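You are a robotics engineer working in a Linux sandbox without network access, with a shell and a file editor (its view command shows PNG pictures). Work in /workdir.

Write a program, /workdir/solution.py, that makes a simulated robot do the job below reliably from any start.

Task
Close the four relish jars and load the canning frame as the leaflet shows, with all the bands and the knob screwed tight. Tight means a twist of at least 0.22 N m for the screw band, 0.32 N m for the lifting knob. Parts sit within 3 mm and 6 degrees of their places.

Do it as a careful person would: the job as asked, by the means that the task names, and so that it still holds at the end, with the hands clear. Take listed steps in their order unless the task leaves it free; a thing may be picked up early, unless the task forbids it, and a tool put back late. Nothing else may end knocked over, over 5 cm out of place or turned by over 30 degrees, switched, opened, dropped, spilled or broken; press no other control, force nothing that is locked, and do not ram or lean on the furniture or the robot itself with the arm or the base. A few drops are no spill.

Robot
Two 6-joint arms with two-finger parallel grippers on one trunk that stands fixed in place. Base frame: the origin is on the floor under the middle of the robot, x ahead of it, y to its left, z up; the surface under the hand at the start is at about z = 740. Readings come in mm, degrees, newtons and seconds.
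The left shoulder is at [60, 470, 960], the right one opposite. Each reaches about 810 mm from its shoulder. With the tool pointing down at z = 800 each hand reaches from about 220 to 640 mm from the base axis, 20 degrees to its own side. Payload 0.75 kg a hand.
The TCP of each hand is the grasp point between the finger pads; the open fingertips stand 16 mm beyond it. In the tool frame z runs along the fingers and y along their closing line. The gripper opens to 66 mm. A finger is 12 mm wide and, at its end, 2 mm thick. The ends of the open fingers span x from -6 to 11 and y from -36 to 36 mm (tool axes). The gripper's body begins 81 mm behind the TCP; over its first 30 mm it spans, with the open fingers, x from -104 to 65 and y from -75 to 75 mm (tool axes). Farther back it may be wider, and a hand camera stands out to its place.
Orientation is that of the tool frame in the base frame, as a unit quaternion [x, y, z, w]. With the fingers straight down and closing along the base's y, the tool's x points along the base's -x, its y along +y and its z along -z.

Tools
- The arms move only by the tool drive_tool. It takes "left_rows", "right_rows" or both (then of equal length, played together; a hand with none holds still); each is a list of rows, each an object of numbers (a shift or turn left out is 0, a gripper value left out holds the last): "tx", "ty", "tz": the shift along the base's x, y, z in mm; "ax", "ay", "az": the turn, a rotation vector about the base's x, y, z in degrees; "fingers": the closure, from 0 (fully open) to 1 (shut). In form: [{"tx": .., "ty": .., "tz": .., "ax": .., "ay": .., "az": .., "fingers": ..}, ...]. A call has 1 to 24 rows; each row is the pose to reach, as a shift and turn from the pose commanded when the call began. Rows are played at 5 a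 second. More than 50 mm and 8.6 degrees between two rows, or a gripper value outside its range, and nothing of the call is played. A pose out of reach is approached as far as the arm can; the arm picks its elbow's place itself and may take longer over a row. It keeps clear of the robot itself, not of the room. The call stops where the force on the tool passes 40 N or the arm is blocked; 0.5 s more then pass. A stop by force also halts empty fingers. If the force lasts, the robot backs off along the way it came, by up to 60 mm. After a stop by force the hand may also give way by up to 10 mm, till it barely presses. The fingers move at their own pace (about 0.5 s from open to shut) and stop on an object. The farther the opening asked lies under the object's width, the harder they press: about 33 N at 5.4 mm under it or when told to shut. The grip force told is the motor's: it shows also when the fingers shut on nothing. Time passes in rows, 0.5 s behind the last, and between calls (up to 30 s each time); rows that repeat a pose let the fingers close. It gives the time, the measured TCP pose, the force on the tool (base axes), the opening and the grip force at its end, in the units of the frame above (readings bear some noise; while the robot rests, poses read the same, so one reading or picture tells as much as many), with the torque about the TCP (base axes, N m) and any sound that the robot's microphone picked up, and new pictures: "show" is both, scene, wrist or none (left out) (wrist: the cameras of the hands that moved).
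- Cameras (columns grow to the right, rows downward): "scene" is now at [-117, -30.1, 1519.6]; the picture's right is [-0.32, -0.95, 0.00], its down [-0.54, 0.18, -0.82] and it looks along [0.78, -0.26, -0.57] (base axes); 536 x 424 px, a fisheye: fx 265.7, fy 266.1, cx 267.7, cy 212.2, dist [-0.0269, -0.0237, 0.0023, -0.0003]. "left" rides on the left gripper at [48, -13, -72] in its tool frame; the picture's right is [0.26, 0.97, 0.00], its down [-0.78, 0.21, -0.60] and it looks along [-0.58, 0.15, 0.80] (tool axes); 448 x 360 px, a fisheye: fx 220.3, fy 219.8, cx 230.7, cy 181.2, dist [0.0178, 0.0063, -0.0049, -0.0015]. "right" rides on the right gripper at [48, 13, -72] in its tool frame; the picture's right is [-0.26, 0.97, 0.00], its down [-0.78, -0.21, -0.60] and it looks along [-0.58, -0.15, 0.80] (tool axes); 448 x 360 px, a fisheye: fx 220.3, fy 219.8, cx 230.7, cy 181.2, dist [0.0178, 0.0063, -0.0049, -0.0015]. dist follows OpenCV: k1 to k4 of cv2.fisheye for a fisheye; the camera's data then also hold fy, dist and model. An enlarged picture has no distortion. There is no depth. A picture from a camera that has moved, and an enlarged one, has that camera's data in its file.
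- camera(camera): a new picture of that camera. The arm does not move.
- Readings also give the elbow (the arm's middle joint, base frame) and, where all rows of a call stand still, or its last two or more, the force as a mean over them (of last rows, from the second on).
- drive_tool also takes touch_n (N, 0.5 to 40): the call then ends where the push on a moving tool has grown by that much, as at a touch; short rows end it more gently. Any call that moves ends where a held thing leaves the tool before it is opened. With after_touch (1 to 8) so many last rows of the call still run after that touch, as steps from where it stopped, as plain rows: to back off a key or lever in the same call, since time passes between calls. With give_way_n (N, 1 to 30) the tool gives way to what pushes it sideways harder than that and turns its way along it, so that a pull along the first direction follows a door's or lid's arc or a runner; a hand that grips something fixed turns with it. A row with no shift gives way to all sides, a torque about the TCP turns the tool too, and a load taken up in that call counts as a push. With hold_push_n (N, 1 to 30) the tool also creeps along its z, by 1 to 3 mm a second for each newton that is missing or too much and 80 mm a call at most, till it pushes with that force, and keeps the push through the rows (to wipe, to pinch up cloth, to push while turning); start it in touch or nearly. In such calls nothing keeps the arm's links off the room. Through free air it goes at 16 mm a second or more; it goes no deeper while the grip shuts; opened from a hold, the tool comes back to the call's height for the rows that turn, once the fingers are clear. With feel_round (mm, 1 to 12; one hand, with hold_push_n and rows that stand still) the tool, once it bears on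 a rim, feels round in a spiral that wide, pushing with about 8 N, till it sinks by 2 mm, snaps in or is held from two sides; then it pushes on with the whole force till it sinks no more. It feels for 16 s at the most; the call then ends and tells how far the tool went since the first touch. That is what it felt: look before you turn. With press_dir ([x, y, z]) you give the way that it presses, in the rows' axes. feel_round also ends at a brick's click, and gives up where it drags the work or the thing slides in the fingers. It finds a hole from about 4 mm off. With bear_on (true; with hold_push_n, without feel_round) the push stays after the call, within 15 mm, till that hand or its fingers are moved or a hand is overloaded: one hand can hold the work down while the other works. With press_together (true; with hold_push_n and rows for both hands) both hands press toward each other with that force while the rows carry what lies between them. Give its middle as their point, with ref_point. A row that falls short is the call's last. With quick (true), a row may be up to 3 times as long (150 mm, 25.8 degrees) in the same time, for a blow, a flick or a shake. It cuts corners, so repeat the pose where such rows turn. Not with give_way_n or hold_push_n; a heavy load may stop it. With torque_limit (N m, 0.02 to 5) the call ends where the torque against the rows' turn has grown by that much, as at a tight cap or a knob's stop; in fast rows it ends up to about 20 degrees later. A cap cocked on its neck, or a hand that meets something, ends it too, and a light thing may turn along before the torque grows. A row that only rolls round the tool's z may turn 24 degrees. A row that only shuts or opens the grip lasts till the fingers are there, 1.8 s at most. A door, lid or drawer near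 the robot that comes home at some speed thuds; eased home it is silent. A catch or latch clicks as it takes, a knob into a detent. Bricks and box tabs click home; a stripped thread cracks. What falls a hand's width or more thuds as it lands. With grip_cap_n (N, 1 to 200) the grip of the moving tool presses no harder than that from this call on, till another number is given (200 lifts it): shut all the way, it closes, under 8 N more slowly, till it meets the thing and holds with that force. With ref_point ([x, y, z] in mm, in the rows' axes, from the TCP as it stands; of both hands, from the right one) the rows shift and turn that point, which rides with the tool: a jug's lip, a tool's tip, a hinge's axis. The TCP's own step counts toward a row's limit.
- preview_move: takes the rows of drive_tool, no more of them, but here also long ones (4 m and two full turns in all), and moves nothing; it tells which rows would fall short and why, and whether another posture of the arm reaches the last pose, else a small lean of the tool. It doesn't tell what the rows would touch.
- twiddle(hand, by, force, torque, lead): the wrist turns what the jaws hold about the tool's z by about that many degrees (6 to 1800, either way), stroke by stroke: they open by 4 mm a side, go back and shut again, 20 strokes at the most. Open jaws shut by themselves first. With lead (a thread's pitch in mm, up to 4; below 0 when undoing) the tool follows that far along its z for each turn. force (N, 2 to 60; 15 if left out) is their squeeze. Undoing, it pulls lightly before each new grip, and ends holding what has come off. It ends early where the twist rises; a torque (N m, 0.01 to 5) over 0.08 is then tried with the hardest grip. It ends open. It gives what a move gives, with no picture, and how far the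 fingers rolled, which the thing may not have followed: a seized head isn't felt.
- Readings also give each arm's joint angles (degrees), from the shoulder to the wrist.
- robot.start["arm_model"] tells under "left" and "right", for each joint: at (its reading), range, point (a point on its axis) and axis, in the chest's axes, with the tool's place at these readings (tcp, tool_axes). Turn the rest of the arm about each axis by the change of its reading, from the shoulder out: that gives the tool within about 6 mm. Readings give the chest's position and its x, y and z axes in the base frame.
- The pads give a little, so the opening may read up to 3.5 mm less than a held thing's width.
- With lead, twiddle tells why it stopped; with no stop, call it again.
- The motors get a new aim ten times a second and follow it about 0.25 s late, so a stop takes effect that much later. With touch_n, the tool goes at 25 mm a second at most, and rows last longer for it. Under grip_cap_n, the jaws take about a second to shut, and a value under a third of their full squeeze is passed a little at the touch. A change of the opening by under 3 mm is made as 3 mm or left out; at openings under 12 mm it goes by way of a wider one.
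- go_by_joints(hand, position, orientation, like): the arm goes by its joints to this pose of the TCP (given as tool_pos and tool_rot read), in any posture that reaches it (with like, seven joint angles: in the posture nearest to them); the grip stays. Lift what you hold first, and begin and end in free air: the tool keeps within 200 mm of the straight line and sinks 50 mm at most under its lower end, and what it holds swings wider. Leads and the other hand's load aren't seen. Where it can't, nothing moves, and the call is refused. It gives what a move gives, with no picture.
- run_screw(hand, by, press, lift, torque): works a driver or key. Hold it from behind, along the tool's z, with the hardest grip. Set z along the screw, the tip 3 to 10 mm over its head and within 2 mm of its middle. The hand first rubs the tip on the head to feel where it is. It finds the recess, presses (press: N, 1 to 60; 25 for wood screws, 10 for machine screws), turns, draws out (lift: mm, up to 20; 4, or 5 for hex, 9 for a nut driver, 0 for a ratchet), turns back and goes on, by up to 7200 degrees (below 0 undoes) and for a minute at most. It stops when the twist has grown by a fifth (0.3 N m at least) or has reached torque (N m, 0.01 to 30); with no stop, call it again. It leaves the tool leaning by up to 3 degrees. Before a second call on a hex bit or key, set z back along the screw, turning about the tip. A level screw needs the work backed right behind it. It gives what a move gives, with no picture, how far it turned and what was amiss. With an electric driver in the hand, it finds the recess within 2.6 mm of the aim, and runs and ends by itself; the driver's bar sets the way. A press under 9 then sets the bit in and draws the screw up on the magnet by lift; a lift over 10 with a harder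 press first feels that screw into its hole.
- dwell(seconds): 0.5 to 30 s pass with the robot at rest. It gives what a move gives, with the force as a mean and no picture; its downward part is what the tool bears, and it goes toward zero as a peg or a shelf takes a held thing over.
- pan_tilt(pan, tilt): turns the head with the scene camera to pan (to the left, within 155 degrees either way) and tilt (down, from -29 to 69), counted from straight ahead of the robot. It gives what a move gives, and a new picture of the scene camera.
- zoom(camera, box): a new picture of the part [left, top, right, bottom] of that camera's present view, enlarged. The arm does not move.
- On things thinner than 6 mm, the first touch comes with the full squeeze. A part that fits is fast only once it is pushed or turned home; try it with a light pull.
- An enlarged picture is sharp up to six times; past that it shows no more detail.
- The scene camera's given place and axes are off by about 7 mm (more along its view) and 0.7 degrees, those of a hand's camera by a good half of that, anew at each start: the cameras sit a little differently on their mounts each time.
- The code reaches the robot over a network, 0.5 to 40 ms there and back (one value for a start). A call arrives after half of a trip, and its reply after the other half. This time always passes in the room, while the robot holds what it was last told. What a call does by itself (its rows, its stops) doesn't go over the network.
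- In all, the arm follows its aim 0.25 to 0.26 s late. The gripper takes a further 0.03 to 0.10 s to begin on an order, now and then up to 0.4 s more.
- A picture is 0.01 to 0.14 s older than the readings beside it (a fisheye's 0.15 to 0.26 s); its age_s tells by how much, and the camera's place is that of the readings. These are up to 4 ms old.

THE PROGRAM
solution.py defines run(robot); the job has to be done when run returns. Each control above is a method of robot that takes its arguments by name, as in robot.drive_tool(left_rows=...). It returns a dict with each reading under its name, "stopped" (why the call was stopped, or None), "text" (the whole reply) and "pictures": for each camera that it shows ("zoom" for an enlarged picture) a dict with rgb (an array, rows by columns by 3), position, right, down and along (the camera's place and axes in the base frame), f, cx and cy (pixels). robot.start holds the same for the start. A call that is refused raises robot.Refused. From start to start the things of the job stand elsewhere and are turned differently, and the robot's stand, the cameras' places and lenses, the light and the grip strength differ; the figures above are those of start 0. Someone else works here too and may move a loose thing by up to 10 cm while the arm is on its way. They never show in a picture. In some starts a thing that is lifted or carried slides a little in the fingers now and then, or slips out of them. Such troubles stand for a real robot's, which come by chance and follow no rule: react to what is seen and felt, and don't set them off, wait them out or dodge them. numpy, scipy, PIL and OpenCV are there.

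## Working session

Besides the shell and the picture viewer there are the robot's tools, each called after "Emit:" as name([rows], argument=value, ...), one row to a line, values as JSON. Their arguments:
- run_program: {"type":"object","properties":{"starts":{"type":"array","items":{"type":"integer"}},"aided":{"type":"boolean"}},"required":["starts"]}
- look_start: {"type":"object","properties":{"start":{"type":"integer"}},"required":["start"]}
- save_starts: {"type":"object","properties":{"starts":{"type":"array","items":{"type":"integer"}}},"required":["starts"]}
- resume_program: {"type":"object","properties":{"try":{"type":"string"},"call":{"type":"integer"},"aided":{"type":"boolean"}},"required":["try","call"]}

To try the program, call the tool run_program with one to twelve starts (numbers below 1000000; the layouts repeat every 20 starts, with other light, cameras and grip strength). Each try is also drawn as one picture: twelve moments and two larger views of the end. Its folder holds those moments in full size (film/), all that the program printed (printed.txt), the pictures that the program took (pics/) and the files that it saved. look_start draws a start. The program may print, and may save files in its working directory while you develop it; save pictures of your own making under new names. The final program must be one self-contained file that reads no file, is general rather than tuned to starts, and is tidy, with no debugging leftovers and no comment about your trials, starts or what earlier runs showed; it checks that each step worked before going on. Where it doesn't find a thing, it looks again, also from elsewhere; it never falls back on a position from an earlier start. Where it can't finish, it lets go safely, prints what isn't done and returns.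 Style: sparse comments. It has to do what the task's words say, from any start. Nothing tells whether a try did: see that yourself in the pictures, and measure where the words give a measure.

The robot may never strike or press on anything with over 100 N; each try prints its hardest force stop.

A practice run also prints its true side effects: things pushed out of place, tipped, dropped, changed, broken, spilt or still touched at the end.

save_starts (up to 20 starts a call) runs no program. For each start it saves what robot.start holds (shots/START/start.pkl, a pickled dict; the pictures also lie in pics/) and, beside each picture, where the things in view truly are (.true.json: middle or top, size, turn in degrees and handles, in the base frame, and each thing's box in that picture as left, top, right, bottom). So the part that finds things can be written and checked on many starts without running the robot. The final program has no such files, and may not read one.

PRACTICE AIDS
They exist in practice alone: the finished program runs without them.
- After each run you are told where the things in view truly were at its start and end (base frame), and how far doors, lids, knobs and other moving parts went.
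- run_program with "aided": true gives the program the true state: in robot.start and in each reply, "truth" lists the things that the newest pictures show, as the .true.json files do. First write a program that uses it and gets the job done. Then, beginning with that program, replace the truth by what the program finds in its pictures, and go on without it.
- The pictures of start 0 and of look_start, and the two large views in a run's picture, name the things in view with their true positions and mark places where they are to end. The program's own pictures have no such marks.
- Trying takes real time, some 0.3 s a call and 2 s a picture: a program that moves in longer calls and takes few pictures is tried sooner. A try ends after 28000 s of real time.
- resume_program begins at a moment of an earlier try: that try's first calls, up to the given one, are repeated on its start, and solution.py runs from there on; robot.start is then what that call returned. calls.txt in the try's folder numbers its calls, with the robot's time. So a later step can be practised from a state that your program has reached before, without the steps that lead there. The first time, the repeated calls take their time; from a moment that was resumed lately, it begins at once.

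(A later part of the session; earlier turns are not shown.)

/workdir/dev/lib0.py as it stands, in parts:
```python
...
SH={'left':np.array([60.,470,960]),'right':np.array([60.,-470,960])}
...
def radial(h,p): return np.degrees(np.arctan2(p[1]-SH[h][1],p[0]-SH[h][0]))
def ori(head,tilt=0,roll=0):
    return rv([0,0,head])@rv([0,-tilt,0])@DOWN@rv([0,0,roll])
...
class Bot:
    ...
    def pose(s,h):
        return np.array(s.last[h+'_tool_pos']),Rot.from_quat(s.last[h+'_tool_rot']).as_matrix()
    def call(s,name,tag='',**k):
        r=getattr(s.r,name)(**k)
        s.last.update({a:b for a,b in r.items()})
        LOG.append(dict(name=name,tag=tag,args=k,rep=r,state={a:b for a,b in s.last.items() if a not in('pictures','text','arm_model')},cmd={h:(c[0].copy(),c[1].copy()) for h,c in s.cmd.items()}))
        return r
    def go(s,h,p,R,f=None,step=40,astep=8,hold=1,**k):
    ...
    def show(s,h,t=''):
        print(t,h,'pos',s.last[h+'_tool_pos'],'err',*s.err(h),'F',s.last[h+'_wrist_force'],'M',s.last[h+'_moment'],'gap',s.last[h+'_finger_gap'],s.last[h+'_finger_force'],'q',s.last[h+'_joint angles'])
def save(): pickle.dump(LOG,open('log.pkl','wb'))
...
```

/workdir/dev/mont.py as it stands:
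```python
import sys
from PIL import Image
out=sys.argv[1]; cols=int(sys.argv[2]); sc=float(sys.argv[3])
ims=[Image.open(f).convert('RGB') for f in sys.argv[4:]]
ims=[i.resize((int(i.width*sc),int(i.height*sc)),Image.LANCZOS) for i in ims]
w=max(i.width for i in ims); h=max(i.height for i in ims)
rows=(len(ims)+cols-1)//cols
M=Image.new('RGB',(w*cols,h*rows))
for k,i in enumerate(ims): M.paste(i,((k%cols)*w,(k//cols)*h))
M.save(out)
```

View /workdir/tmp/a.png

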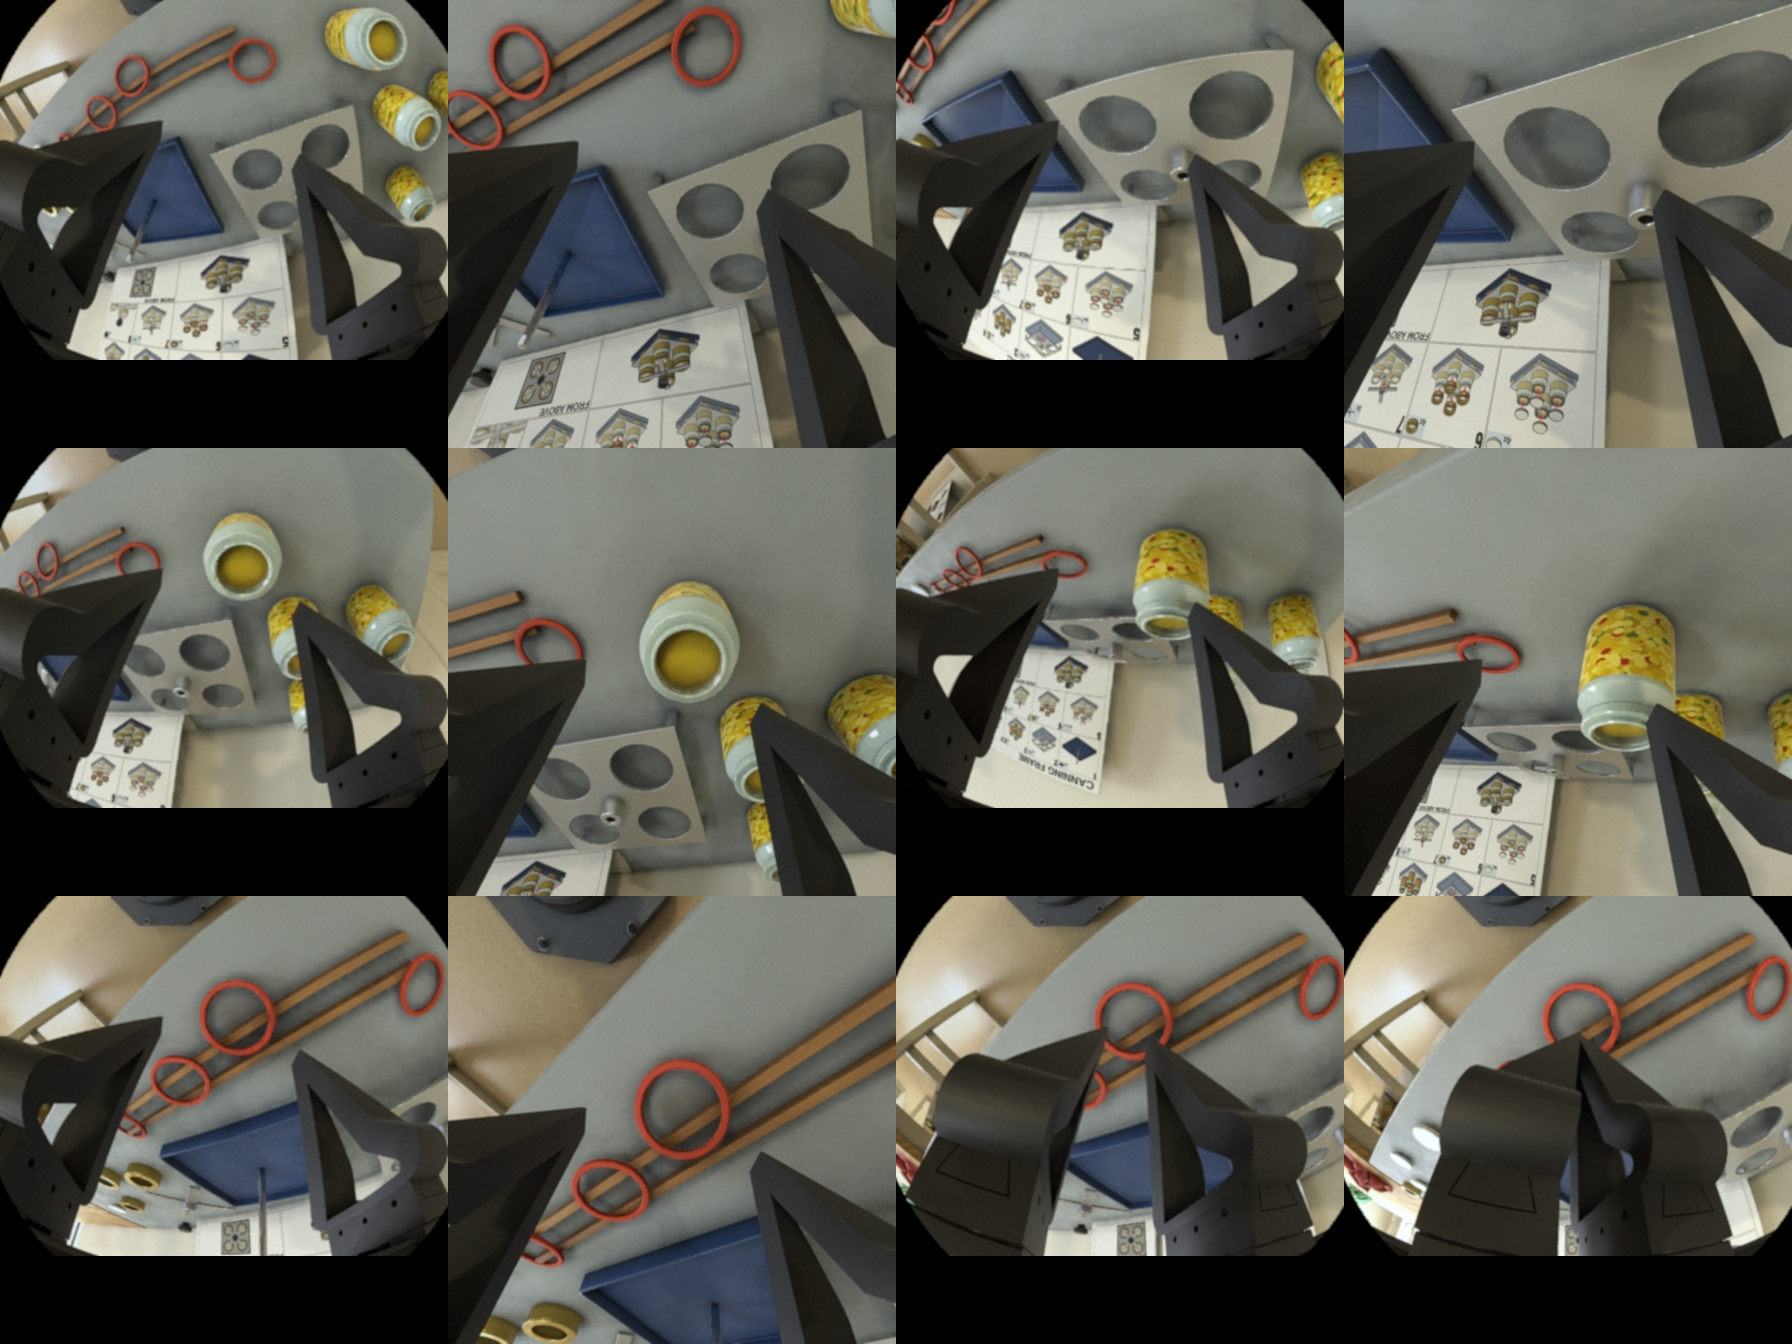

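```bash
cd /workdir/runs/004_start1/pics; python3 ../../../dev/mont.py /workdir/tmp/a.png 4 1 033_right.png 035_right.png 036_zoom.png 038_right.png 039_zoom.png 042_zoom.png 045_right.png 046_zoom.png; cat 036_zoom.json; cat 035_right.json; cd /workdir; python3 - <<'E'
import pickle
for s in range(0,20,2):
    st=pickle.load(open(f'shots/{s}/start.pkl','rb'))
    from scipy.spatial.transform import Rotation as R
    import numpy as np
    for h in('left','right'):
        p=st['pictures'][h]; T=R.from_quat(st[h+'_tool_rot']).as_matrix()
        print(s,h,np.round(T.T@(p['position']-st[h+'_tool_pos']),1),np.round(T.T@p['along'],3),np.round(T.T@p['right'],3),p['f'],p['cx'],p['cy'],p['rgb'].shape)
    p=st['pictures']['scene'];print(p['position'],p['f'],p['cx'],p['cy'],p['rgb'].shape)
E
```

```text
{"position": [360.1, -230.3, 870.0], "right": [-0.3733, 0.9276, 0.0108], "down": [0.7437, 0.2922, 0.6013], "along": [0.5547, 0.2324, -0.7989], "f": 268.4, "cx": 225.4, "cy": 289.7, "age_s": 0.237}{"position": [360.1, -230.3, 870.0], "right": [-0.3733, 0.9276, 0.0108], "down": [0.7437, 0.2922, 0.6013], "along": [0.5547, 0.2324, -0.7989], "f": 220.3, "cx": 230.7, "cy": 181.2, "fy": 219.8, "dist": [0.0178, 0.0063, -0.0049, -0.0015], "model": "fisheye", "age_s": 0.25}0 left [ 47.9 -12.7 -73. ] [-0.576  0.153  0.803] [0.257 0.966 0.001] 220.3 230.7 181.2 (360, 448, 3)
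0 right [ 48.8  12.7 -72.5] [-0.578 -0.151  0.802] [-0.255  0.967 -0.002] 220.3 230.7 181.2 (360, 448, 3)
[-117.   -30.1 1519.6] 265.7 267.7 212.2 (424, 536, 3)
2 left [ 48.5 -12.1 -73. ] [-0.578  0.153  0.802] [0.256 0.967 0.001] 220.3 230.7 181.2 (360, 448, 3)
2 right [ 48.4  12.9 -72.7] [-0.576 -0.153  0.803] [-0.256  0.967  0.001] 220.3 230.7 181.2 (360, 448, 3)
[-119.7   21.3 1508.3] 265.7 267.7 212.2 (424, 536, 3)
4 left [ 47.6 -12.9 -73.2] [-0.577  0.153  0.802] [ 0.256  0.967 -0.   ] 220.3 230.7 181.2 (360, 448, 3)
4 right [ 48.2  12.8 -72.5] [-0.576 -0.152  0.803] [-0.256  0.967 -0.   ] 220.3 230.7 181.2 (360, 448, 3)
[-142.    -6.3 1477.5] 265.7 267.7 212.2 (424, 536, 3)
6 left [ 48.3 -12.2 -73.4] [-0.576  0.154  0.803] [ 0.255  0.967 -0.002] 220.3 230.7 181.2 (360, 448, 3)
6 right [ 48.4  12.7 -72.7] [-0.576 -0.152  0.804] [-0.254  0.967  0.001] 220.3 230.7 181.2 (360, 448, 3)
[-1.4770e+02  7.0000e-01  1.4714e+03] 265.7 267.7 212.2 (424, 536, 3)
8 left [ 48.1 -12.7 -73.1] [-0.578  0.153  0.802] [0.256 0.967 0.001] 220.3 230.7 181.2 (360, 448, 3)
8 right [ 48.6  12.7 -72.9] [-0.577 -0.152  0.802] [-0.257  0.966 -0.001] 220.3 230.7 181.2 (360, 448, 3)
[-129.2  -30.3 1497.6] 265.7 267.7 212.2 (424, 536, 3)
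10 left [ 49.  -12.4 -73. ] [-0.578  0.152  0.802] [0.256 0.967 0.001] 220.3 230.7 181.2 (360, 448, 3)
10 right [ 48.3  12.9 -72.4] [-0.578 -0.153  0.802] [-0.257  0.966 -0.   ] 220.3 230.7 181.2 (360, 448, 3)
[-118.8   -5.2 1505.6] 265.7 267.7 212.2 (424, 536, 3)
12 left [ 48.  -13.1 -73.3] [-0.575  0.154  0.804] [ 0.257  0.966 -0.001] 220.3 230.7 181.2 (360, 448, 3)
12 right [ 47.9  13.1 -72.6] [-0.576 -0.153  0.803] [-0.255  0.967  0.001] 220.3 230.7 181.2 (360, 448, 3)
[-118.2   21.9 1511.4] 265.7 267.7 212.2 (424, 536, 3)
14 left [ 47.8 -12.4 -73.3] [-0.575  0.154  0.803] [0.258 0.966 0.   ] 220.3 230.7 181.2 (360, 448, 3)
14 right [ 48.5  13.  -72.7] [-0.576 -0.151  0.803] [-0.253  0.967 -0.   ] 220.3 230.7 181.2 (360, 448, 3)
[-119.3   10.  1505.3] 265.7 267.7 212.2 (424, 536, 3)
16 left [ 47.9 -12.5 -73.2] [-0.576  0.153  0.803] [0.257 0.966 0.   ] 220.3 230.7 181.2 (360, 448, 3)
16 right [ 48.2  12.8 -72.7] [-0.576 -0.152  0.803] [-0.256  0.967  0.   ] 220.3 230.7 181.2 (360, 448, 3)
[-110.1   -7.6 1526.5] 265.7 267.7 212.2 (424, 536, 3)
18 left [ 48.4 -12.5 -72.8] [-0.576  0.154  0.803] [ 0.255  0.967 -0.002] 220.3 230.7 181.2 (360, 448, 3)
18 right [ 48.4  12.7 -72.5] [-0.575 -0.154  0.803] [-0.257  0.967  0.001] 220.3 230.7 181.2 (360, 448, 3)
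[-148.6   -7.7 1472.6] 265.7 267.7 212.2 (424, 536, 3)
```

View /workdir/tmp/a.png

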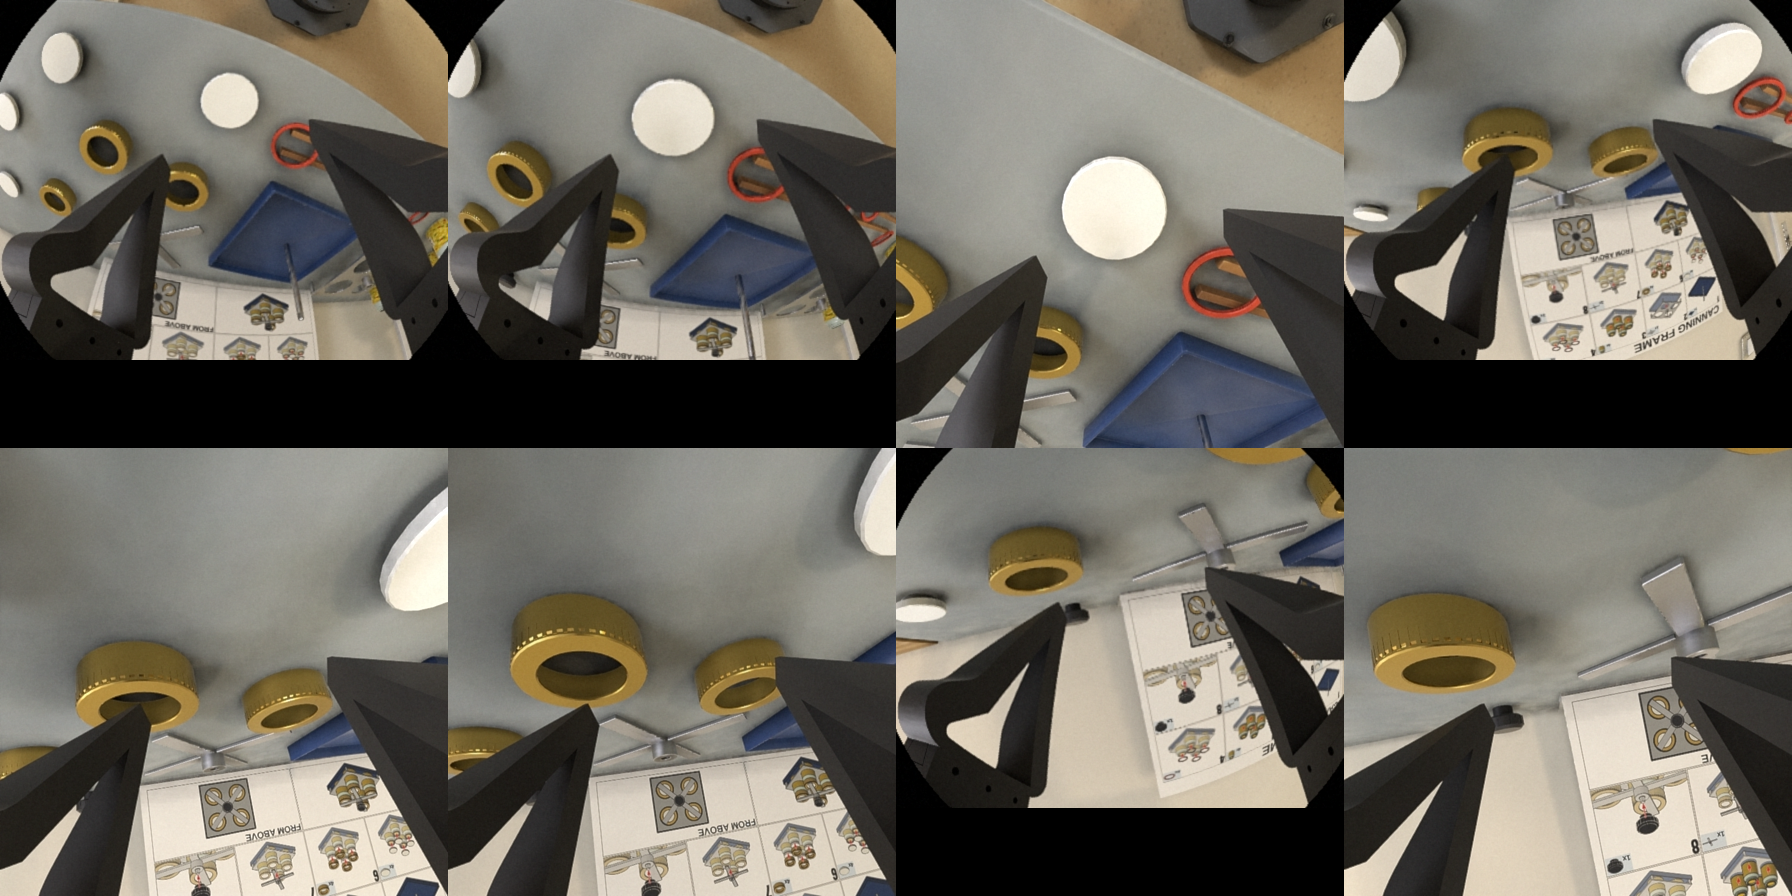

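```bash
cd /workdir; cat >> dev/lib0.py <<'E'
def proj(p,X):
    Xc=(np.atleast_2d(X)-p['position'])@np.array([p['right'],p['down'],p['along']]).T
    if 'dist' in p:
        r=np.hypot(Xc[:,0],Xc[:,1]); t=np.arctan2(r,Xc[:,2]); k=p['dist']
        td=t*(1+k[0]*t**2+k[1]*t**4+k[2]*t**6+k[3]*t**8)/np.maximum(r,1e-9)
        return np.c_[p['f']*td*Xc[:,0]+p['cx'],p['fy']*td*Xc[:,1]+p['cy']]
    return np.c_[p['f']*Xc[:,0]/Xc[:,2]+p['cx'],p['f']*Xc[:,1]/Xc[:,2]+p['cy']]
def mintilt(h,p,lim=580):
    for t in range(0,60):
        R=ori(radial(h,p),t)
        if np.linalg.norm(np.array(p)-200*R[:,2]-SH[h])<lim: return t
    return 60
def zoomat(b,cam,pic,X,rad,tag=''):
    c=proj(pic,X)[0]; s=max(rad/np.linalg.norm(X-pic['position'])*pic['f'],36)
    H,W=pic['rgb'].shape[:2]
    box=[max(0,c[0]-s),max(0,c[1]-s),min(W,c[0]+s),min(H,c[1]+s)]
    try: return b.call('zoom',camera=cam,box=[int(v) for v in box],tag=tag)
    except b.r.Refused as e: print(e)
E
cat > dev/e2.py <<'E'
def run(robot):
    b=Bot(robot)
    def look(h,p,tilt=None,roll=0,tag='',X=None,rad=45):
        t=mintilt(h,p) if tilt is None else tilt
        r=b.go(h,p,ori(radial(h,p),t,roll),hold=3); b.show(h,tag)
        if 'out of reach' in r['text']: print(r['text'][-400:]); b.cmd[h]=b.pose(h)
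        pic=b.call('camera',camera=h,tag=tag)['pictures'][h]
        if X is not None: zoomat(b,h,pic,np.array(X,float),rad,tag)
    b.go('right',[250,-520,1000],ori(0)); b.go('left',[250,520,1000],ori(0))
    r=b.call('pan_tilt',pan=0,tilt=48,tag='scene'); pic=r['pictures']['scene']
    T=r['truth']
    for t in T: zoomat(b,'scene',pic,np.array(t['centre']),t['size'][0]*.75,t['name'])
    zoomat(b,'scene',pic,np.array([740,-360,750]),50,'knob')
    look('left',[606,143,880],tag='plate',X=[606,143,770],rad=120)
    look('left',[606,143,830],tag='plate',X=[606,143,780],rad=30)
    look('left',[500,150,790],25,tag='plate',X=[606,143,770],rad=100)
    look('left',[461,252,900],tag='jar',X=[461,252,800],rad=45)
    look('left',[461,252,850],tag='jar',X=[461,252,810],rad=40)
    look('left',[400,290,850],tag='jar',X=[461,252,790],rad=55)
    look('left',[390,290,800],10,tag='jar',X=[461,252,790],rad=55)
    look('left',[380,200,850])
    look('left',[419,-42,800],tag='ring',X=[419,-42,750],rad=35)
    look('left',[520,-30,900],tag='base',X=[569,-65,780],rad=120)
    look('left',[540,-40,890],tag='post',X=[569,-65,850],rad=30)
    b.go('left',[450,100,950],ori(-40));b.go('left',[250,520,1000],ori(0))
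    look('right',[406,-210,850],tag='lid')
    look('right',[406,-210,790],tag='lid',X=[406,-210,750],rad=35)
    look('right',[340,-260,775],tag='lid',X=[406,-210,750],rad=35)
    look('right',[508,-225,810],tag='band',X=[508,-225,750],rad=40)
    look('right',[628,-252,850],tag='cross',X=[628,-252,750],rad=100)
    look('right',[628,-252,795],tag='cross',X=[628,-252,750],rad=30)
    look('right',[700,-360,830],tag='knob',X=[745,-360,750],rad=60)
    look('right',[690,-360,780],tag='knob',X=[745,-360,750],rad=50)
    look('right',[600,-300,880])
    look('right',[540,-100,900],tag='base',X=[569,-65,780],rad=120)
    save()
E
cat dev/lib0.py dev/e2.py > solution.py
```

```text
(no output)
```

Emit:
run_program(starts=[1], aided=true)

```text
start 1: the program ran to its end; ended at 53 s after 82 calls; force stops 0; side effects: none; picture: runs/005_start1/film.png
truly, at the start (base frame, mm): canning frame base middle [569.0, -65.0, 799.0], turned 173.0 degrees; jar spacer plate middle [606.0, 143.0, 765.0], turned -91.0 degrees; corn relish jar middle [685.0, 301.0, 778.0], turned 83.0 degrees; sealing ring middle [453.0, 145.0, 746.0], turned -110.0 degrees; jar lid middle [406.0, -210.0, 746.0], turned 161.0 degrees; corn relish jar middle [556.0, 288.0, 778.0], turned 78.0 degrees; sealing ring middle [404.0, 22.0, 748.0], turned -88.0 degrees; jar lid middle [602.0, -497.0, 746.0], turned 77.0 degrees; corn relish jar middle [557.0, 378.0, 778.0], turned 162.0 degrees; sealing ring middle [419.0, -42.0, 750.0], turned -90.0 degrees; jar lid middle [404.0, -369.0, 746.0], turned -84.0 degrees; corn relish jar middle [461.0, 252.0, 778.0], turned 85.0 degrees; sealing ring middle [426.0, -136.0, 747.0], turned -87.0 degrees; jar lid middle [474.0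, -460.0, 746.0], turned -26.0 degrees; hold-down cross middle [628.0, -252.0, 749.0], turned -96.0 degrees; screw band middle [508.0, -225.0, 749.0], turned 78.0 degrees
truly, at the end (base frame, mm): canning frame base middle [569.0, -65.0, 799.0], turned 173.0 degrees; jar spacer plate middle [582.0, 149.0, 765.0], turned -86.0 degrees; corn relish jar middle [685.0, 301.0, 778.0], turned 83.0 degrees; sealing ring middle [453.0, 145.0, 746.0], turned -110.0 degrees; jar lid middle [406.0, -210.0, 746.0], turned 161.0 degrees; corn relish jar middle [556.0, 288.0, 778.0], turned 78.0 degrees; sealing ring middle [404.0, 22.0, 748.0], turned -88.0 degrees; jar lid middle [602.0, -497.0, 746.0], turned 77.0 degrees; corn relish jar middle [557.0, 378.0, 778.0], turned 162.0 degrees; sealing ring middle [419.0, -42.0, 750.0], turned -90.0 degrees; jar lid middle [404.0, -369.0, 746.0], turned -84.0 degrees; corn relish jar middle [461.0, 252.0, 778.0], turned 85.0 degrees; sealing ring middle [426.0, -136.0, 747.0], turned -87.0 degrees; jar lid middle [474.0, -460.0, 746.0], turned -26.0 degrees; hold-down cross middle [608.0, -314.0, 749.0], turned -96.0 degrees; screw band middle [508.0, -225.0, 749.0], turned 78.0 degrees
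-0.4] M [0.05, 0.11, -0.05] gap 66.0 0.1 q [27.5, 17.3, 0.0, 122.6, 2.5, 30.9, -3.0]
 left pos [377.9, 204.6, 853.5] err [-2.1  4.6  3.5] [-0.8  0.8  0.3] F [-3.4, 2.8, 0.5] M [-0.05, -0.12, -0.02] gap 66.0 0.0 q [39.3, 21.2, 0.0, 102.2, 1.4, 56.8, -1.3]
ring left pos [417.7, -36.7, 798.7] err [-1.3  5.3 -1.3] [-0.1  1.2 -0.1] F [-5.0, 6.2, 0.5] M [-0.11, -0.09, 0.01] gap 66.0 0.0 q [54.4, 57.3, 0.0, 48.0, 1.4, 61.4, -1.0]
base left pos [513.9, -25.9, 867.9] err [ -6.1   4.1 -32.1] [ 1.9  3.  -0.9] F [-0.9, 0.0, -2.1] M [0.03, 0.03, -0.01] gap 66.0 0.1 q [47.1, 53.1, 0.0, 46.8, 1.7, 49.6, -1.6]
post left pos [537.3, -38.6, 885.8] err [-2.7  1.4 -4.2] [ 0.   1.1 -0.7] F [0.7, -0.7, 0.6] M [0.09, 0.08, -0.03] gap 66.0 0.0 q [46.5, 53.1, 0.0, 46.8, 1.8, 40.9, -1.6]
lid right pos [401.0, -212.1, 850.6] err [-5.  -2.1  0.6] [ 0.4  0.6 -0.3] F [-3.2, -2.2, -0.1] M [0.05, -0.07, 0.0] gap 66.0 0.1 q [36.8, 23.7, 0.0, 98.7, 0.8, 57.9, -0.3]
lid right pos [404.3, -209.7, 793.7] err [-1.7  0.3  3.7] [ 0.8  0.1 -0.3] F [1.2, 0.3, 2.3] M [-0.02, 0.1, -0.02] gap 66.0 0.0 q [36.8, 30.4, 0.0, 100.2, 0.9, 49.2, -0.5]
lid right pos [336.4, -265.7, 769.9] err [-3.6 -5.7 -5.1] [-0.1  1.3 -0. ] F [2.0, 1.9, -1.6] M [-0.04, 0.06, -0.01] gap 66.0 0.0 q [36.1, 23.0, 0.0, 121.1, 1.1, 37.1, -1.6]
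band right pos [503.0, -226.2, 810.0] err [-5.  -1.2  0. ] [0.4 0.3 0.4] F [-4.2, -2.3, 0.8] M [0.05, -0.04, 0.0] gap 66.0 0.2 q [28.6, 40.6, 0.0, 77.1, 0.5, 62.5, -0.7]
cross right pos [623.2, -251.5, 847.9] err [-4.8  0.5 -2.1] [0.3 0.4 0.3] F [-7.0, -2.2, -0.9] M [0.06, -0.09, -0.06] gap 66.0 0.0 q [21.0, 51.7, 0.0, 48.9, 0.5, 68.8, -0.4]
cross right pos [623.3, -251.9, 794.4] err [-4.7  0.1 -0.6] [0.5 0.2 0.3] F [-5.6, -0.5, 1.4] M [0.03, -0.08, 0.01] gap 66.0 0.1 q [21.0, 57.1, 0.0, 48.6, 0.6, 65.4, -0.5]
knob right pos [688.4, -361.7, 801.7] err [-11.6  -1.7 -28.3] [-0.2  3.3  0.4] F [0.5, -0.2, -2.2] M [-0.04, 0.09, 0.04] gap 66.0 0.0 q [9.6, 57.2, 0.0, 48.6, 0.7, 55.4, -0.8]
knob right pos [685.1, -361.7, 777.1] err [-4.9 -1.7 -2.9] [0.4 0.5 0.3] F [-2.8, -1.3, 0.9] M [0.01, 0.07, -0.02] gap 66.0 0.1 q [9.6, 59.6, 0.0, 48.5, 0.8, 54.3, -0.8]
 right pos [593.2, -301.6, 854.0] err [ -6.8  -1.6 -26. ] [-0.2  2.8  0. ] F [0.0, 0.1, -1.3] M [0.0, -0.08, 0.04] gap 66.0 0.1 q [17.3, 51.7, 0.0, 47.0, 0.7, 84.0, -0.3]
base right pos [536.0, -102.3, 891.7] err [-4.  -2.3 -8.3] [-0.3  1.4 -0. ] F [-5.2, -3.5, -0.7] M [-0.07, 0.14, 0.05] gap 66.0 0.0 q [37.5, 47.9, 0.0, 47.8, 0.7, 72.6, -0.2]
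```

```bash
cd /workdir; d=$(ls -d runs/* | tail -1); cat > dev/dump.py <<'E'
import pickle,sys,cv2,numpy as np
L=pickle.load(open(sys.argv[1]+'/log.pkl','rb'))
sel=sys.argv[2]; ims=[]
for i,l in enumerate(L):
    for c,p in l['rep'].get('pictures',{}).items():
        if eval(sel,dict(i=i,c=c,tag=l['tag'],cam=l['args'].get('camera'))):
            im=cv2.resize(p['rgb'][...,::-1],None,fx=448/p['rgb'].shape[1],fy=448/p['rgb'].shape[1],interpolation=cv2.INTER_AREA)[:448]
            o=np.zeros((448,448,3),np.uint8); o[:im.shape[0]]=im
            cv2.putText(o,f'{i} {l["tag"]}',(4,14),0,.5,(255,0,255),1); ims.append(o)
n=int(sys.argv[3]) if len(sys.argv)>3 else 4
while len(ims)%n: ims.append(ims[0]*0)
cv2.imwrite('tmp/a.png',np.vstack([np.hstack(ims[k:k+n]) for k in range(0,len(ims),n)]))
E
python3 dev/dump.py $d "c=='zoom' and cam!='scene'" 5
```

```text
(no output)
```

View /workdir/tmp/a.png

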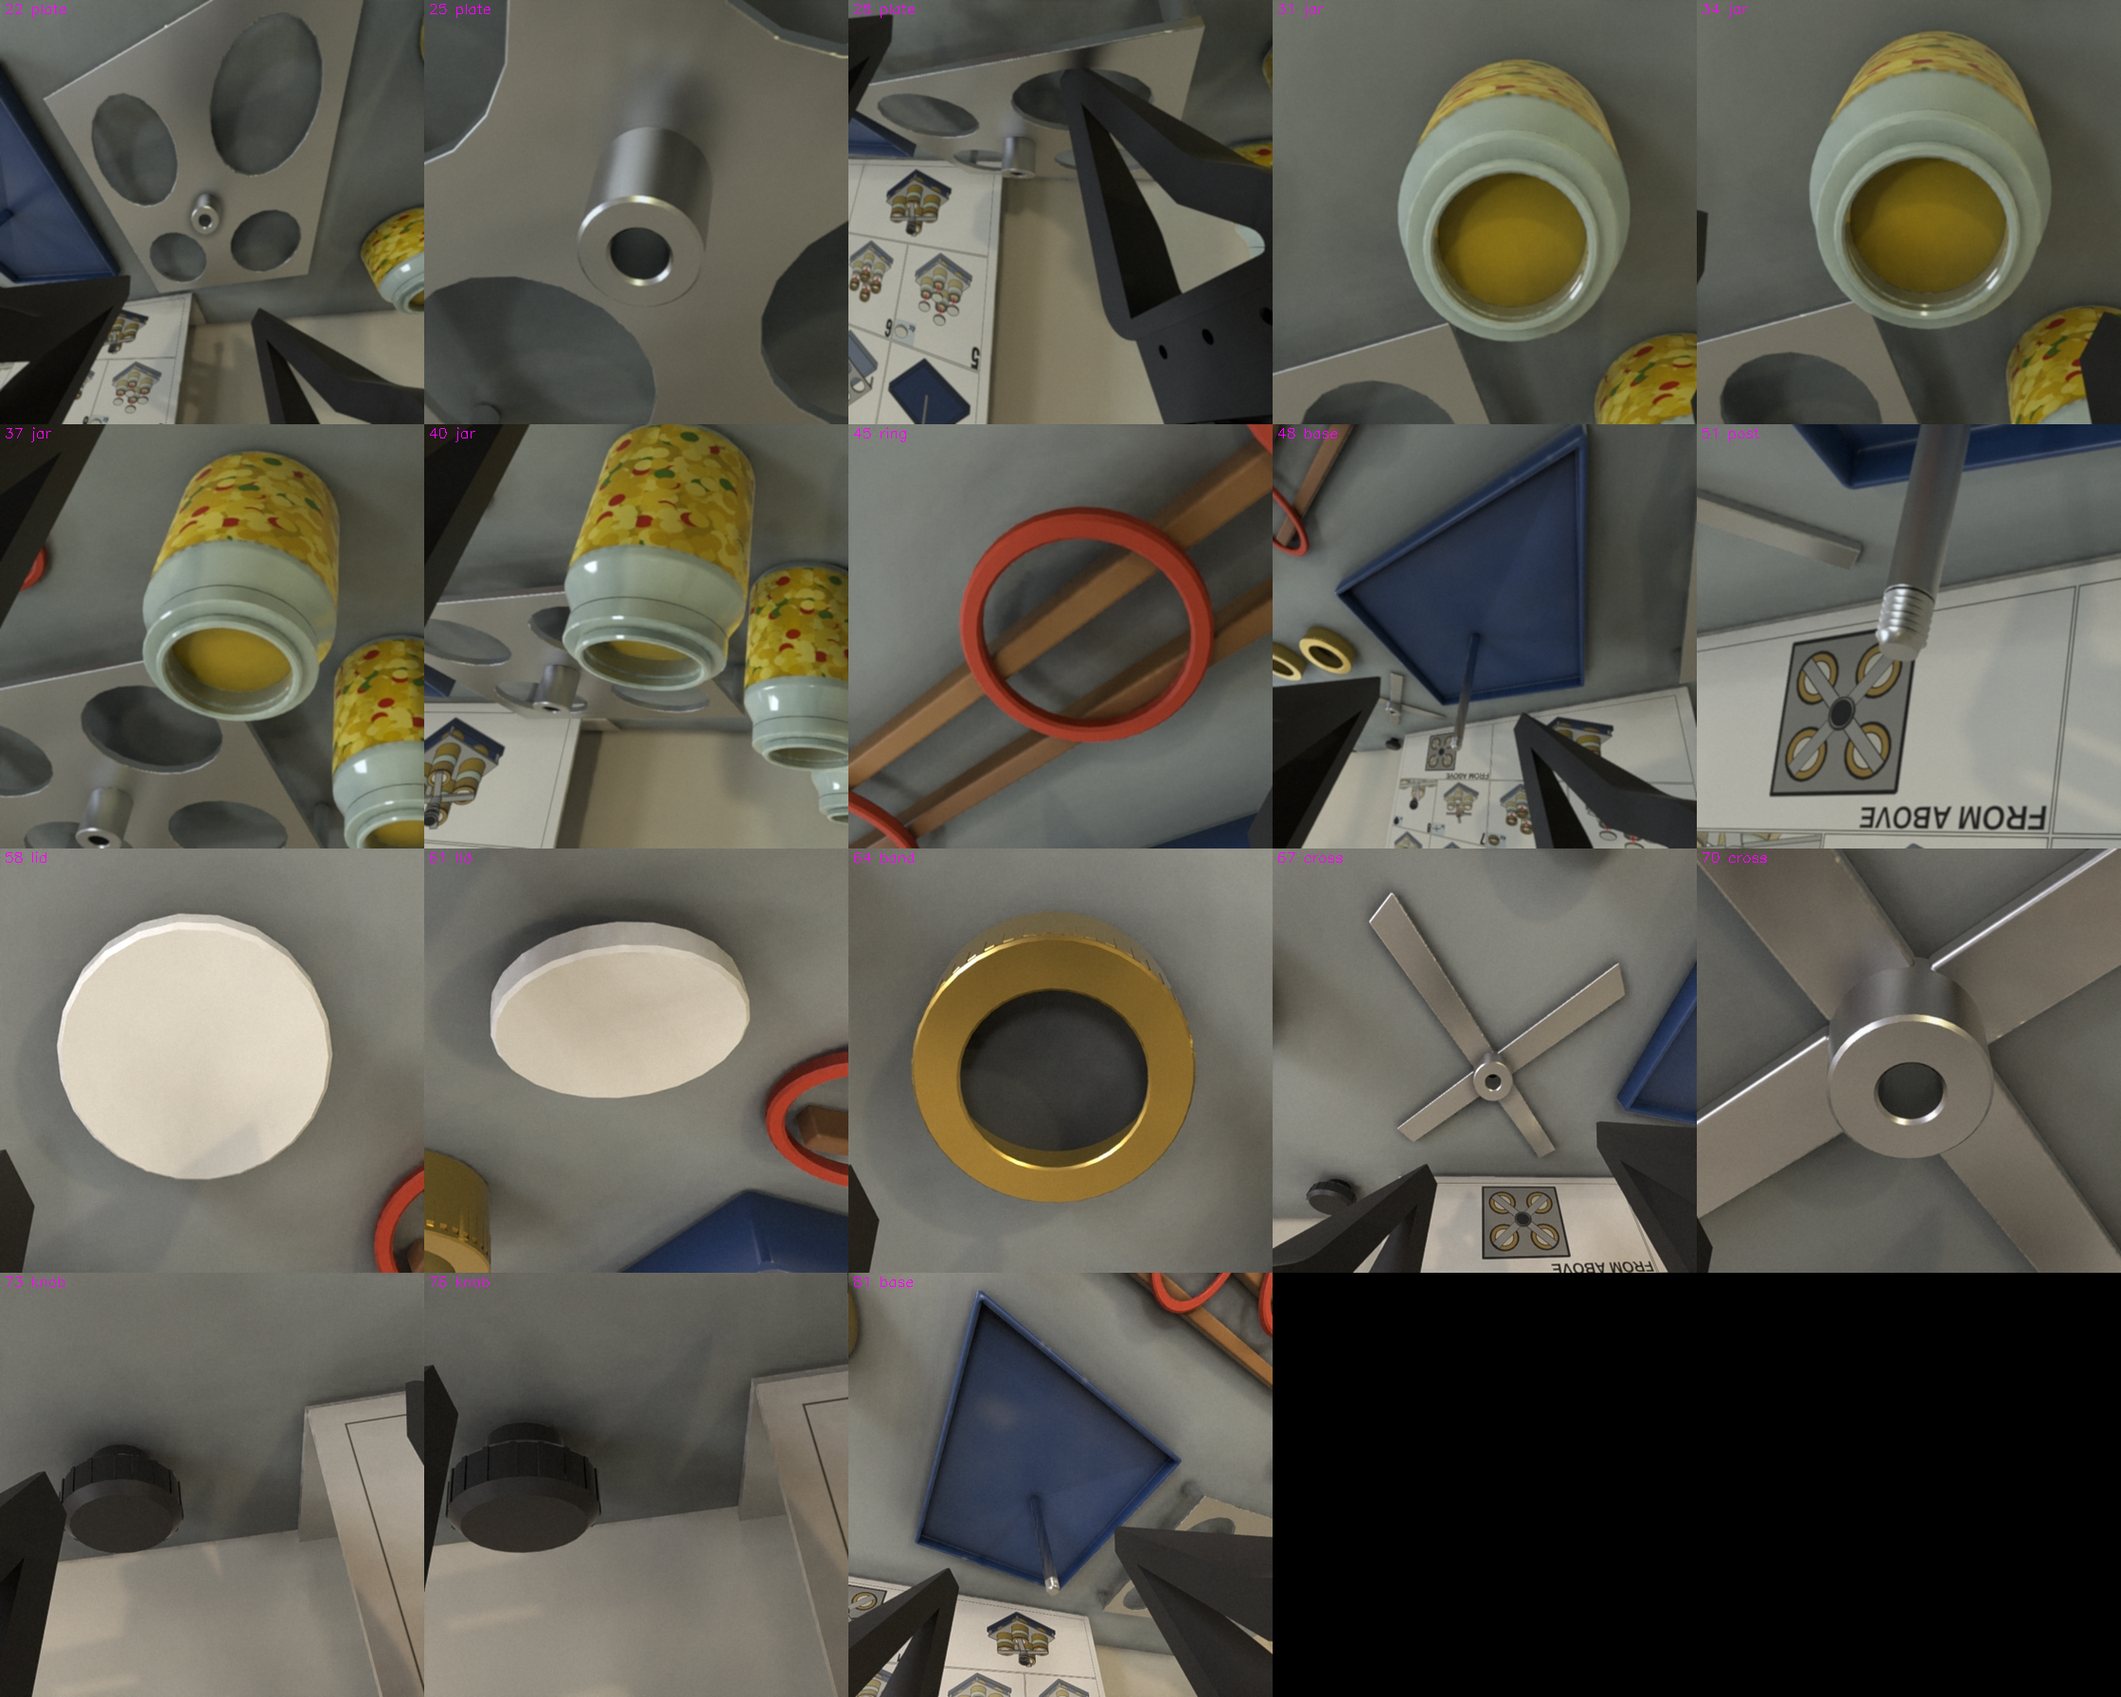

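```bash
cd /workdir; cat > dev/kin0.py <<'E'
import numpy as np,pickle
from scipy.spatial.transform import Rotation as Rot
J=[0,1,3,4,5,6]
class Kin:
    def __init__(s,m,chest):
        s.q0=np.array(m['at'])[J]; s.pt=np.array(m['point'])[J]+chest; s.ax=np.array(m['axis'])[J]; s.ax/=np.linalg.norm(s.ax,axis=1)[:,None]
        s.p=np.array(m['tcp'])+chest; s.R=Rot.from_matrix(np.array(m['tool_axes']).T).as_matrix()
    def fk(s,q):
        R=np.eye(3); t=np.zeros(3); A=[];P=[]
        for a,p,d in zip(s.ax,s.pt,np.radians(q-s.q0)):
            A.append(R@a); P.append(R@p+t)
            r=Rot.from_rotvec(a*d).as_matrix(); t=t+R@(p-r@p); R=R@r
        p=R@s.p+t; A=np.array(A);P=np.array(P)
        Jm=np.vstack([np.cross(A,p-P).T*np.pi/180,A.T])
        return p,R@s.R,Jm
    def ik(s,p,R,q):
        q=np.array(q,float)
        for _ in range(30):
            a,B,Jm=s.fk(q); e=np.r_[p-a,np.degrees(Rot.from_matrix(R@B.T).as_rotvec())]
            if np.abs(e).max()<1e-3: break
            d=np.linalg.solve(Jm.T@Jm+1e-4*np.eye(6),Jm.T@e); q+=d*min(1,15/np.abs(d).max())
        return q
E
cat > tmp/an.py <<'E'
import sys; sys.path.insert(0,'dev')
from kin0 import *
np.set_printoptions(precision=2,suppress=True,linewidth=200)
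st=pickle.load(open('shots/1/start.pkl','rb'))
K={h:Kin(st['arm_model'][h],np.array([0,0,960.])) for h in('left','right')}
for run in('004','005'):
  L=pickle.load(open(f'runs/{run}_start1/log.pkl','rb'))
  prev={}
  for l in L:
    if l['name']!='drive_tool': continue
    h='left' if 'left_rows' in l['args'] else 'right'
    S=l['state']; q=np.array(S[h+'_joint angles'])[J]
    p,R,_=K[h].fk(q); pr=np.array(S[h+'_tool_pos']); Rr=Rot.from_quat(S[h+'_tool_rot']).as_matrix()
    qc=K[h].ik(*l['cmd'][h],q)
    if run=='005': print(h[0],'fk-read',p-pr,'q',q,'moved',np.round(q-prev.get(h,q)),'q-qc',q-qc)
    prev[h]=q
print(K['left'].fk(np.zeros(6))[:2],K['right'].fk(np.zeros(6))[:2])
E
python3 tmp/an.py
```

```text
r fk-read [0.13 0.17 0.07] q [-15.7 -29.9 128.7   0.6  81.8 -15.7] moved [0. 0. 0. 0. 0. 0.] q-qc [-0.96  0.27 -0.98  0.61  1.26 -0.92]
l fk-read [-0.22  0.41 -0.08] q [-15.6 -30.4 127.8   0.8  82.5 -15.8] moved [0. 0. 0. 0. 0. 0.] q-qc [-0.88 -0.21 -1.89  0.81  1.96 -1.04]
l fk-read [-0.22 -0.13  0.06] q [30.2 50.1 47.   1.3 63.6 -1. ] moved [ 46.  80. -81.   0. -19.  15.] q-qc [-0.73 -0.75  1.07  1.3   0.34 -0.96]
l fk-read [ 0.05 -0.34  0.43] q [30.2 54.8 47.   1.4 60.6 -1.3] moved [ 0.  5.  0.  0. -3. -0.] q-qc [-0.73 -0.7   0.81  1.4   0.25 -1.26]
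l fk-read [-0.06  0.07  0.17] q [35.  38.1 92.9  3.2 25.9 -4.1] moved [  5. -17.  46.   2. -35.  -3.] q-qc [-1.04  0.88  0.4   3.2   0.58 -4.07]
l fk-read [0.17 0.04 0.34] q [28.1 25.2 88.   1.2 69.3 -1.3] moved [ -7. -13.  -5.  -2.  43.   3.] q-qc [-0.44  1.03  0.76  1.2   0.67 -1.26]
l fk-read [-0.2   0.47 -0.59] q [28.  27.3 90.8  1.2 61.9 -1.3] moved [-0.  2.  3.  0. -7.  0.] q-qc [-0.54 -0.96 -0.11  1.2   1.03 -1.26]
l fk-read [ 0.34 -0.03  0.33] q [ 27.2  17.7 109.7   1.4  54.4  -1.9] moved [ -1. -10.  19.   0.  -8.  -1.] q-qc [-0.71  0.72 -0.14  1.4   1.17 -1.86]
l fk-read [ 0.07  0.07 -0.4 ] q [ 27.5  17.3 122.6   2.5  30.9  -3. ] moved [  0.  -0.  13.   1. -24.  -1.] q-qc [-1.12 -0.63  0.37  2.5   1.01 -2.97]
l fk-read [-0.13  0.13 -0.23] q [ 39.3  21.2 102.2   1.4  56.8  -1.3] moved [ 12.   4. -20.  -1.  26.   2.] q-qc [-0.87 -1.    0.92  1.4   0.23 -1.26]
l fk-read [-0.16  0.08 -0.29] q [54.4 57.3 48.   1.4 61.4 -1. ] moved [ 15.  36. -54.   0.   5.   0.] q-qc [-0.57 -0.85  1.91  1.4  -0.4  -0.96]
l fk-read [0.78 0.11 0.97] q [47.1 53.1 46.8  1.7 49.6 -1.6] moved [ -7.  -4.  -1.   0. -12.  -1.] q-qc [-0.29  2.3   0.36  1.7   0.79 -1.56]
l fk-read [-0.04 -0.16  0.39] q [46.5 53.1 46.8  1.8 40.9 -1.6] moved [-1.  0.  0.  0. -9.  0.] q-qc [-0.24 -0.13  0.67  1.8   0.21 -1.56]
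l fk-read [-0.05  0.12  0.33] q [43.2 41.5 51.   1.1 89.8  2.9] moved [ -3. -12.   4.  -1.  49.   4.] q-qc [-0.3   1.74  0.25  1.1   0.27 -0.55]
l fk-read [-0.06  0.17 -0.17] q [-16.1 -29.9 128.3   1.2  82.1 -16.6] moved [-59. -71.  77.   0.  -8. -20.] q-qc [-1.38  0.29 -1.39  1.21  1.56 -1.84]
r fk-read [-0.2   0.08 -0.27] q [36.8 23.7 98.7  0.8 57.9 -0.3] moved [ 52.  54. -30.   0. -24.  15.] q-qc [-0.12 -0.75  1.2   0.8  -0.2  -0.25]
r fk-read [-0.07  0.26  0.  ] q [ 36.8  30.4 100.2   0.9  49.2  -0.5] moved [ 0.  7.  2.  0. -9. -0.] q-qc [-0.12 -0.73  0.46  0.9   0.02 -0.45]
r fk-read [0.02 0.2  0.32] q [ 36.1  23.  121.1   1.1  37.1  -1.6] moved [ -1.  -7.  21.   0. -12.  -1.] q-qc [-0.76  0.52  0.54  1.1   0.09 -1.55]
r fk-read [-0.01 -0.43 -0.11] q [28.6 40.6 77.1  0.5 62.5 -0.7] moved [ -8.  18. -44.  -1.  25.   1.] q-qc [-0.07 -0.85  1.64  0.5  -0.64 -0.65]
r fk-read [ 0.09 -0.45 -0.14] q [21.  51.7 48.9  0.5 68.8 -0.4] moved [ -8.  11. -28.   0.   6.   0.] q-qc [ 0.01 -0.87  2.07  0.5  -0.85 -0.35]
r fk-read [-0.12  0.21  0.11] q [21.  57.1 48.6  0.6 65.4 -0.5] moved [ 0.  5. -0.  0. -3. -0.] q-qc [ 0.01 -1.26  2.59  0.6  -1.28 -0.45]
r fk-read [-0.15  0.08  0.07] q [ 9.6 57.2 48.6  0.7 55.4 -0.8] moved [-11.   0.   0.   0. -10.  -0.] q-qc [-0.15  1.39  2.06  0.7  -0.3  -0.75]
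r fk-read [ 0.13 -0.17 -0.16] q [ 9.6 59.6 48.5  0.8 54.3 -0.8] moved [ 0.  2. -0.  0. -1.  0.] q-qc [-0.3  -0.92  2.39  0.8  -1.12 -0.75]
r fk-read [0.29 0.38 0.38] q [17.3 51.7 47.   0.7 84.  -0.3] moved [ 8. -8. -2. -0. 30.  0.] q-qc [-0.17  1.89  1.37  0.7  -0.61 -0.25]
r fk-read [-0.19  0.44 -0.06] q [37.5 47.9 47.8  0.7 72.6 -0.2] moved [ 20.  -4.   1.   0. -11.   0.] q-qc [-0.12  0.14  1.16  0.7  -0.05 -0.15]
(array([ 119.48,  470.07, 1759.79]), array([[ 1.,  0., -0.],
       [-0.,  1.,  0.],
       [ 0., -0.,  1.]])) (array([ 119.46, -469.98, 1759.74]), array([[ 1., -0., -0.],
       [ 0.,  1.,  0.],
       [ 0., -0.,  1.]]))
```

```bash
cd /workdir
python3 - <<'E'
import pickle,cv2,numpy as np
L=pickle.load(open('runs/005_start1/log.pkl','rb'))
g=lambda i:L[i]['rep']['pictures']['zoom']['rgb'][...,::-1]
a=cv2.resize(g(40)[100:320,120:380],None,fx=3.5,fy=3.5,interpolation=cv2.INTER_CUBIC)[::-1,::-1]
b=cv2.resize(g(37)[110:330,120:380],None,fx=3.5,fy=3.5,interpolation=cv2.INTER_CUBIC)[::-1,::-1]
cv2.imwrite('tmp/a.png',np.hstack([a,b]))
E
```

```text
(no output)
```

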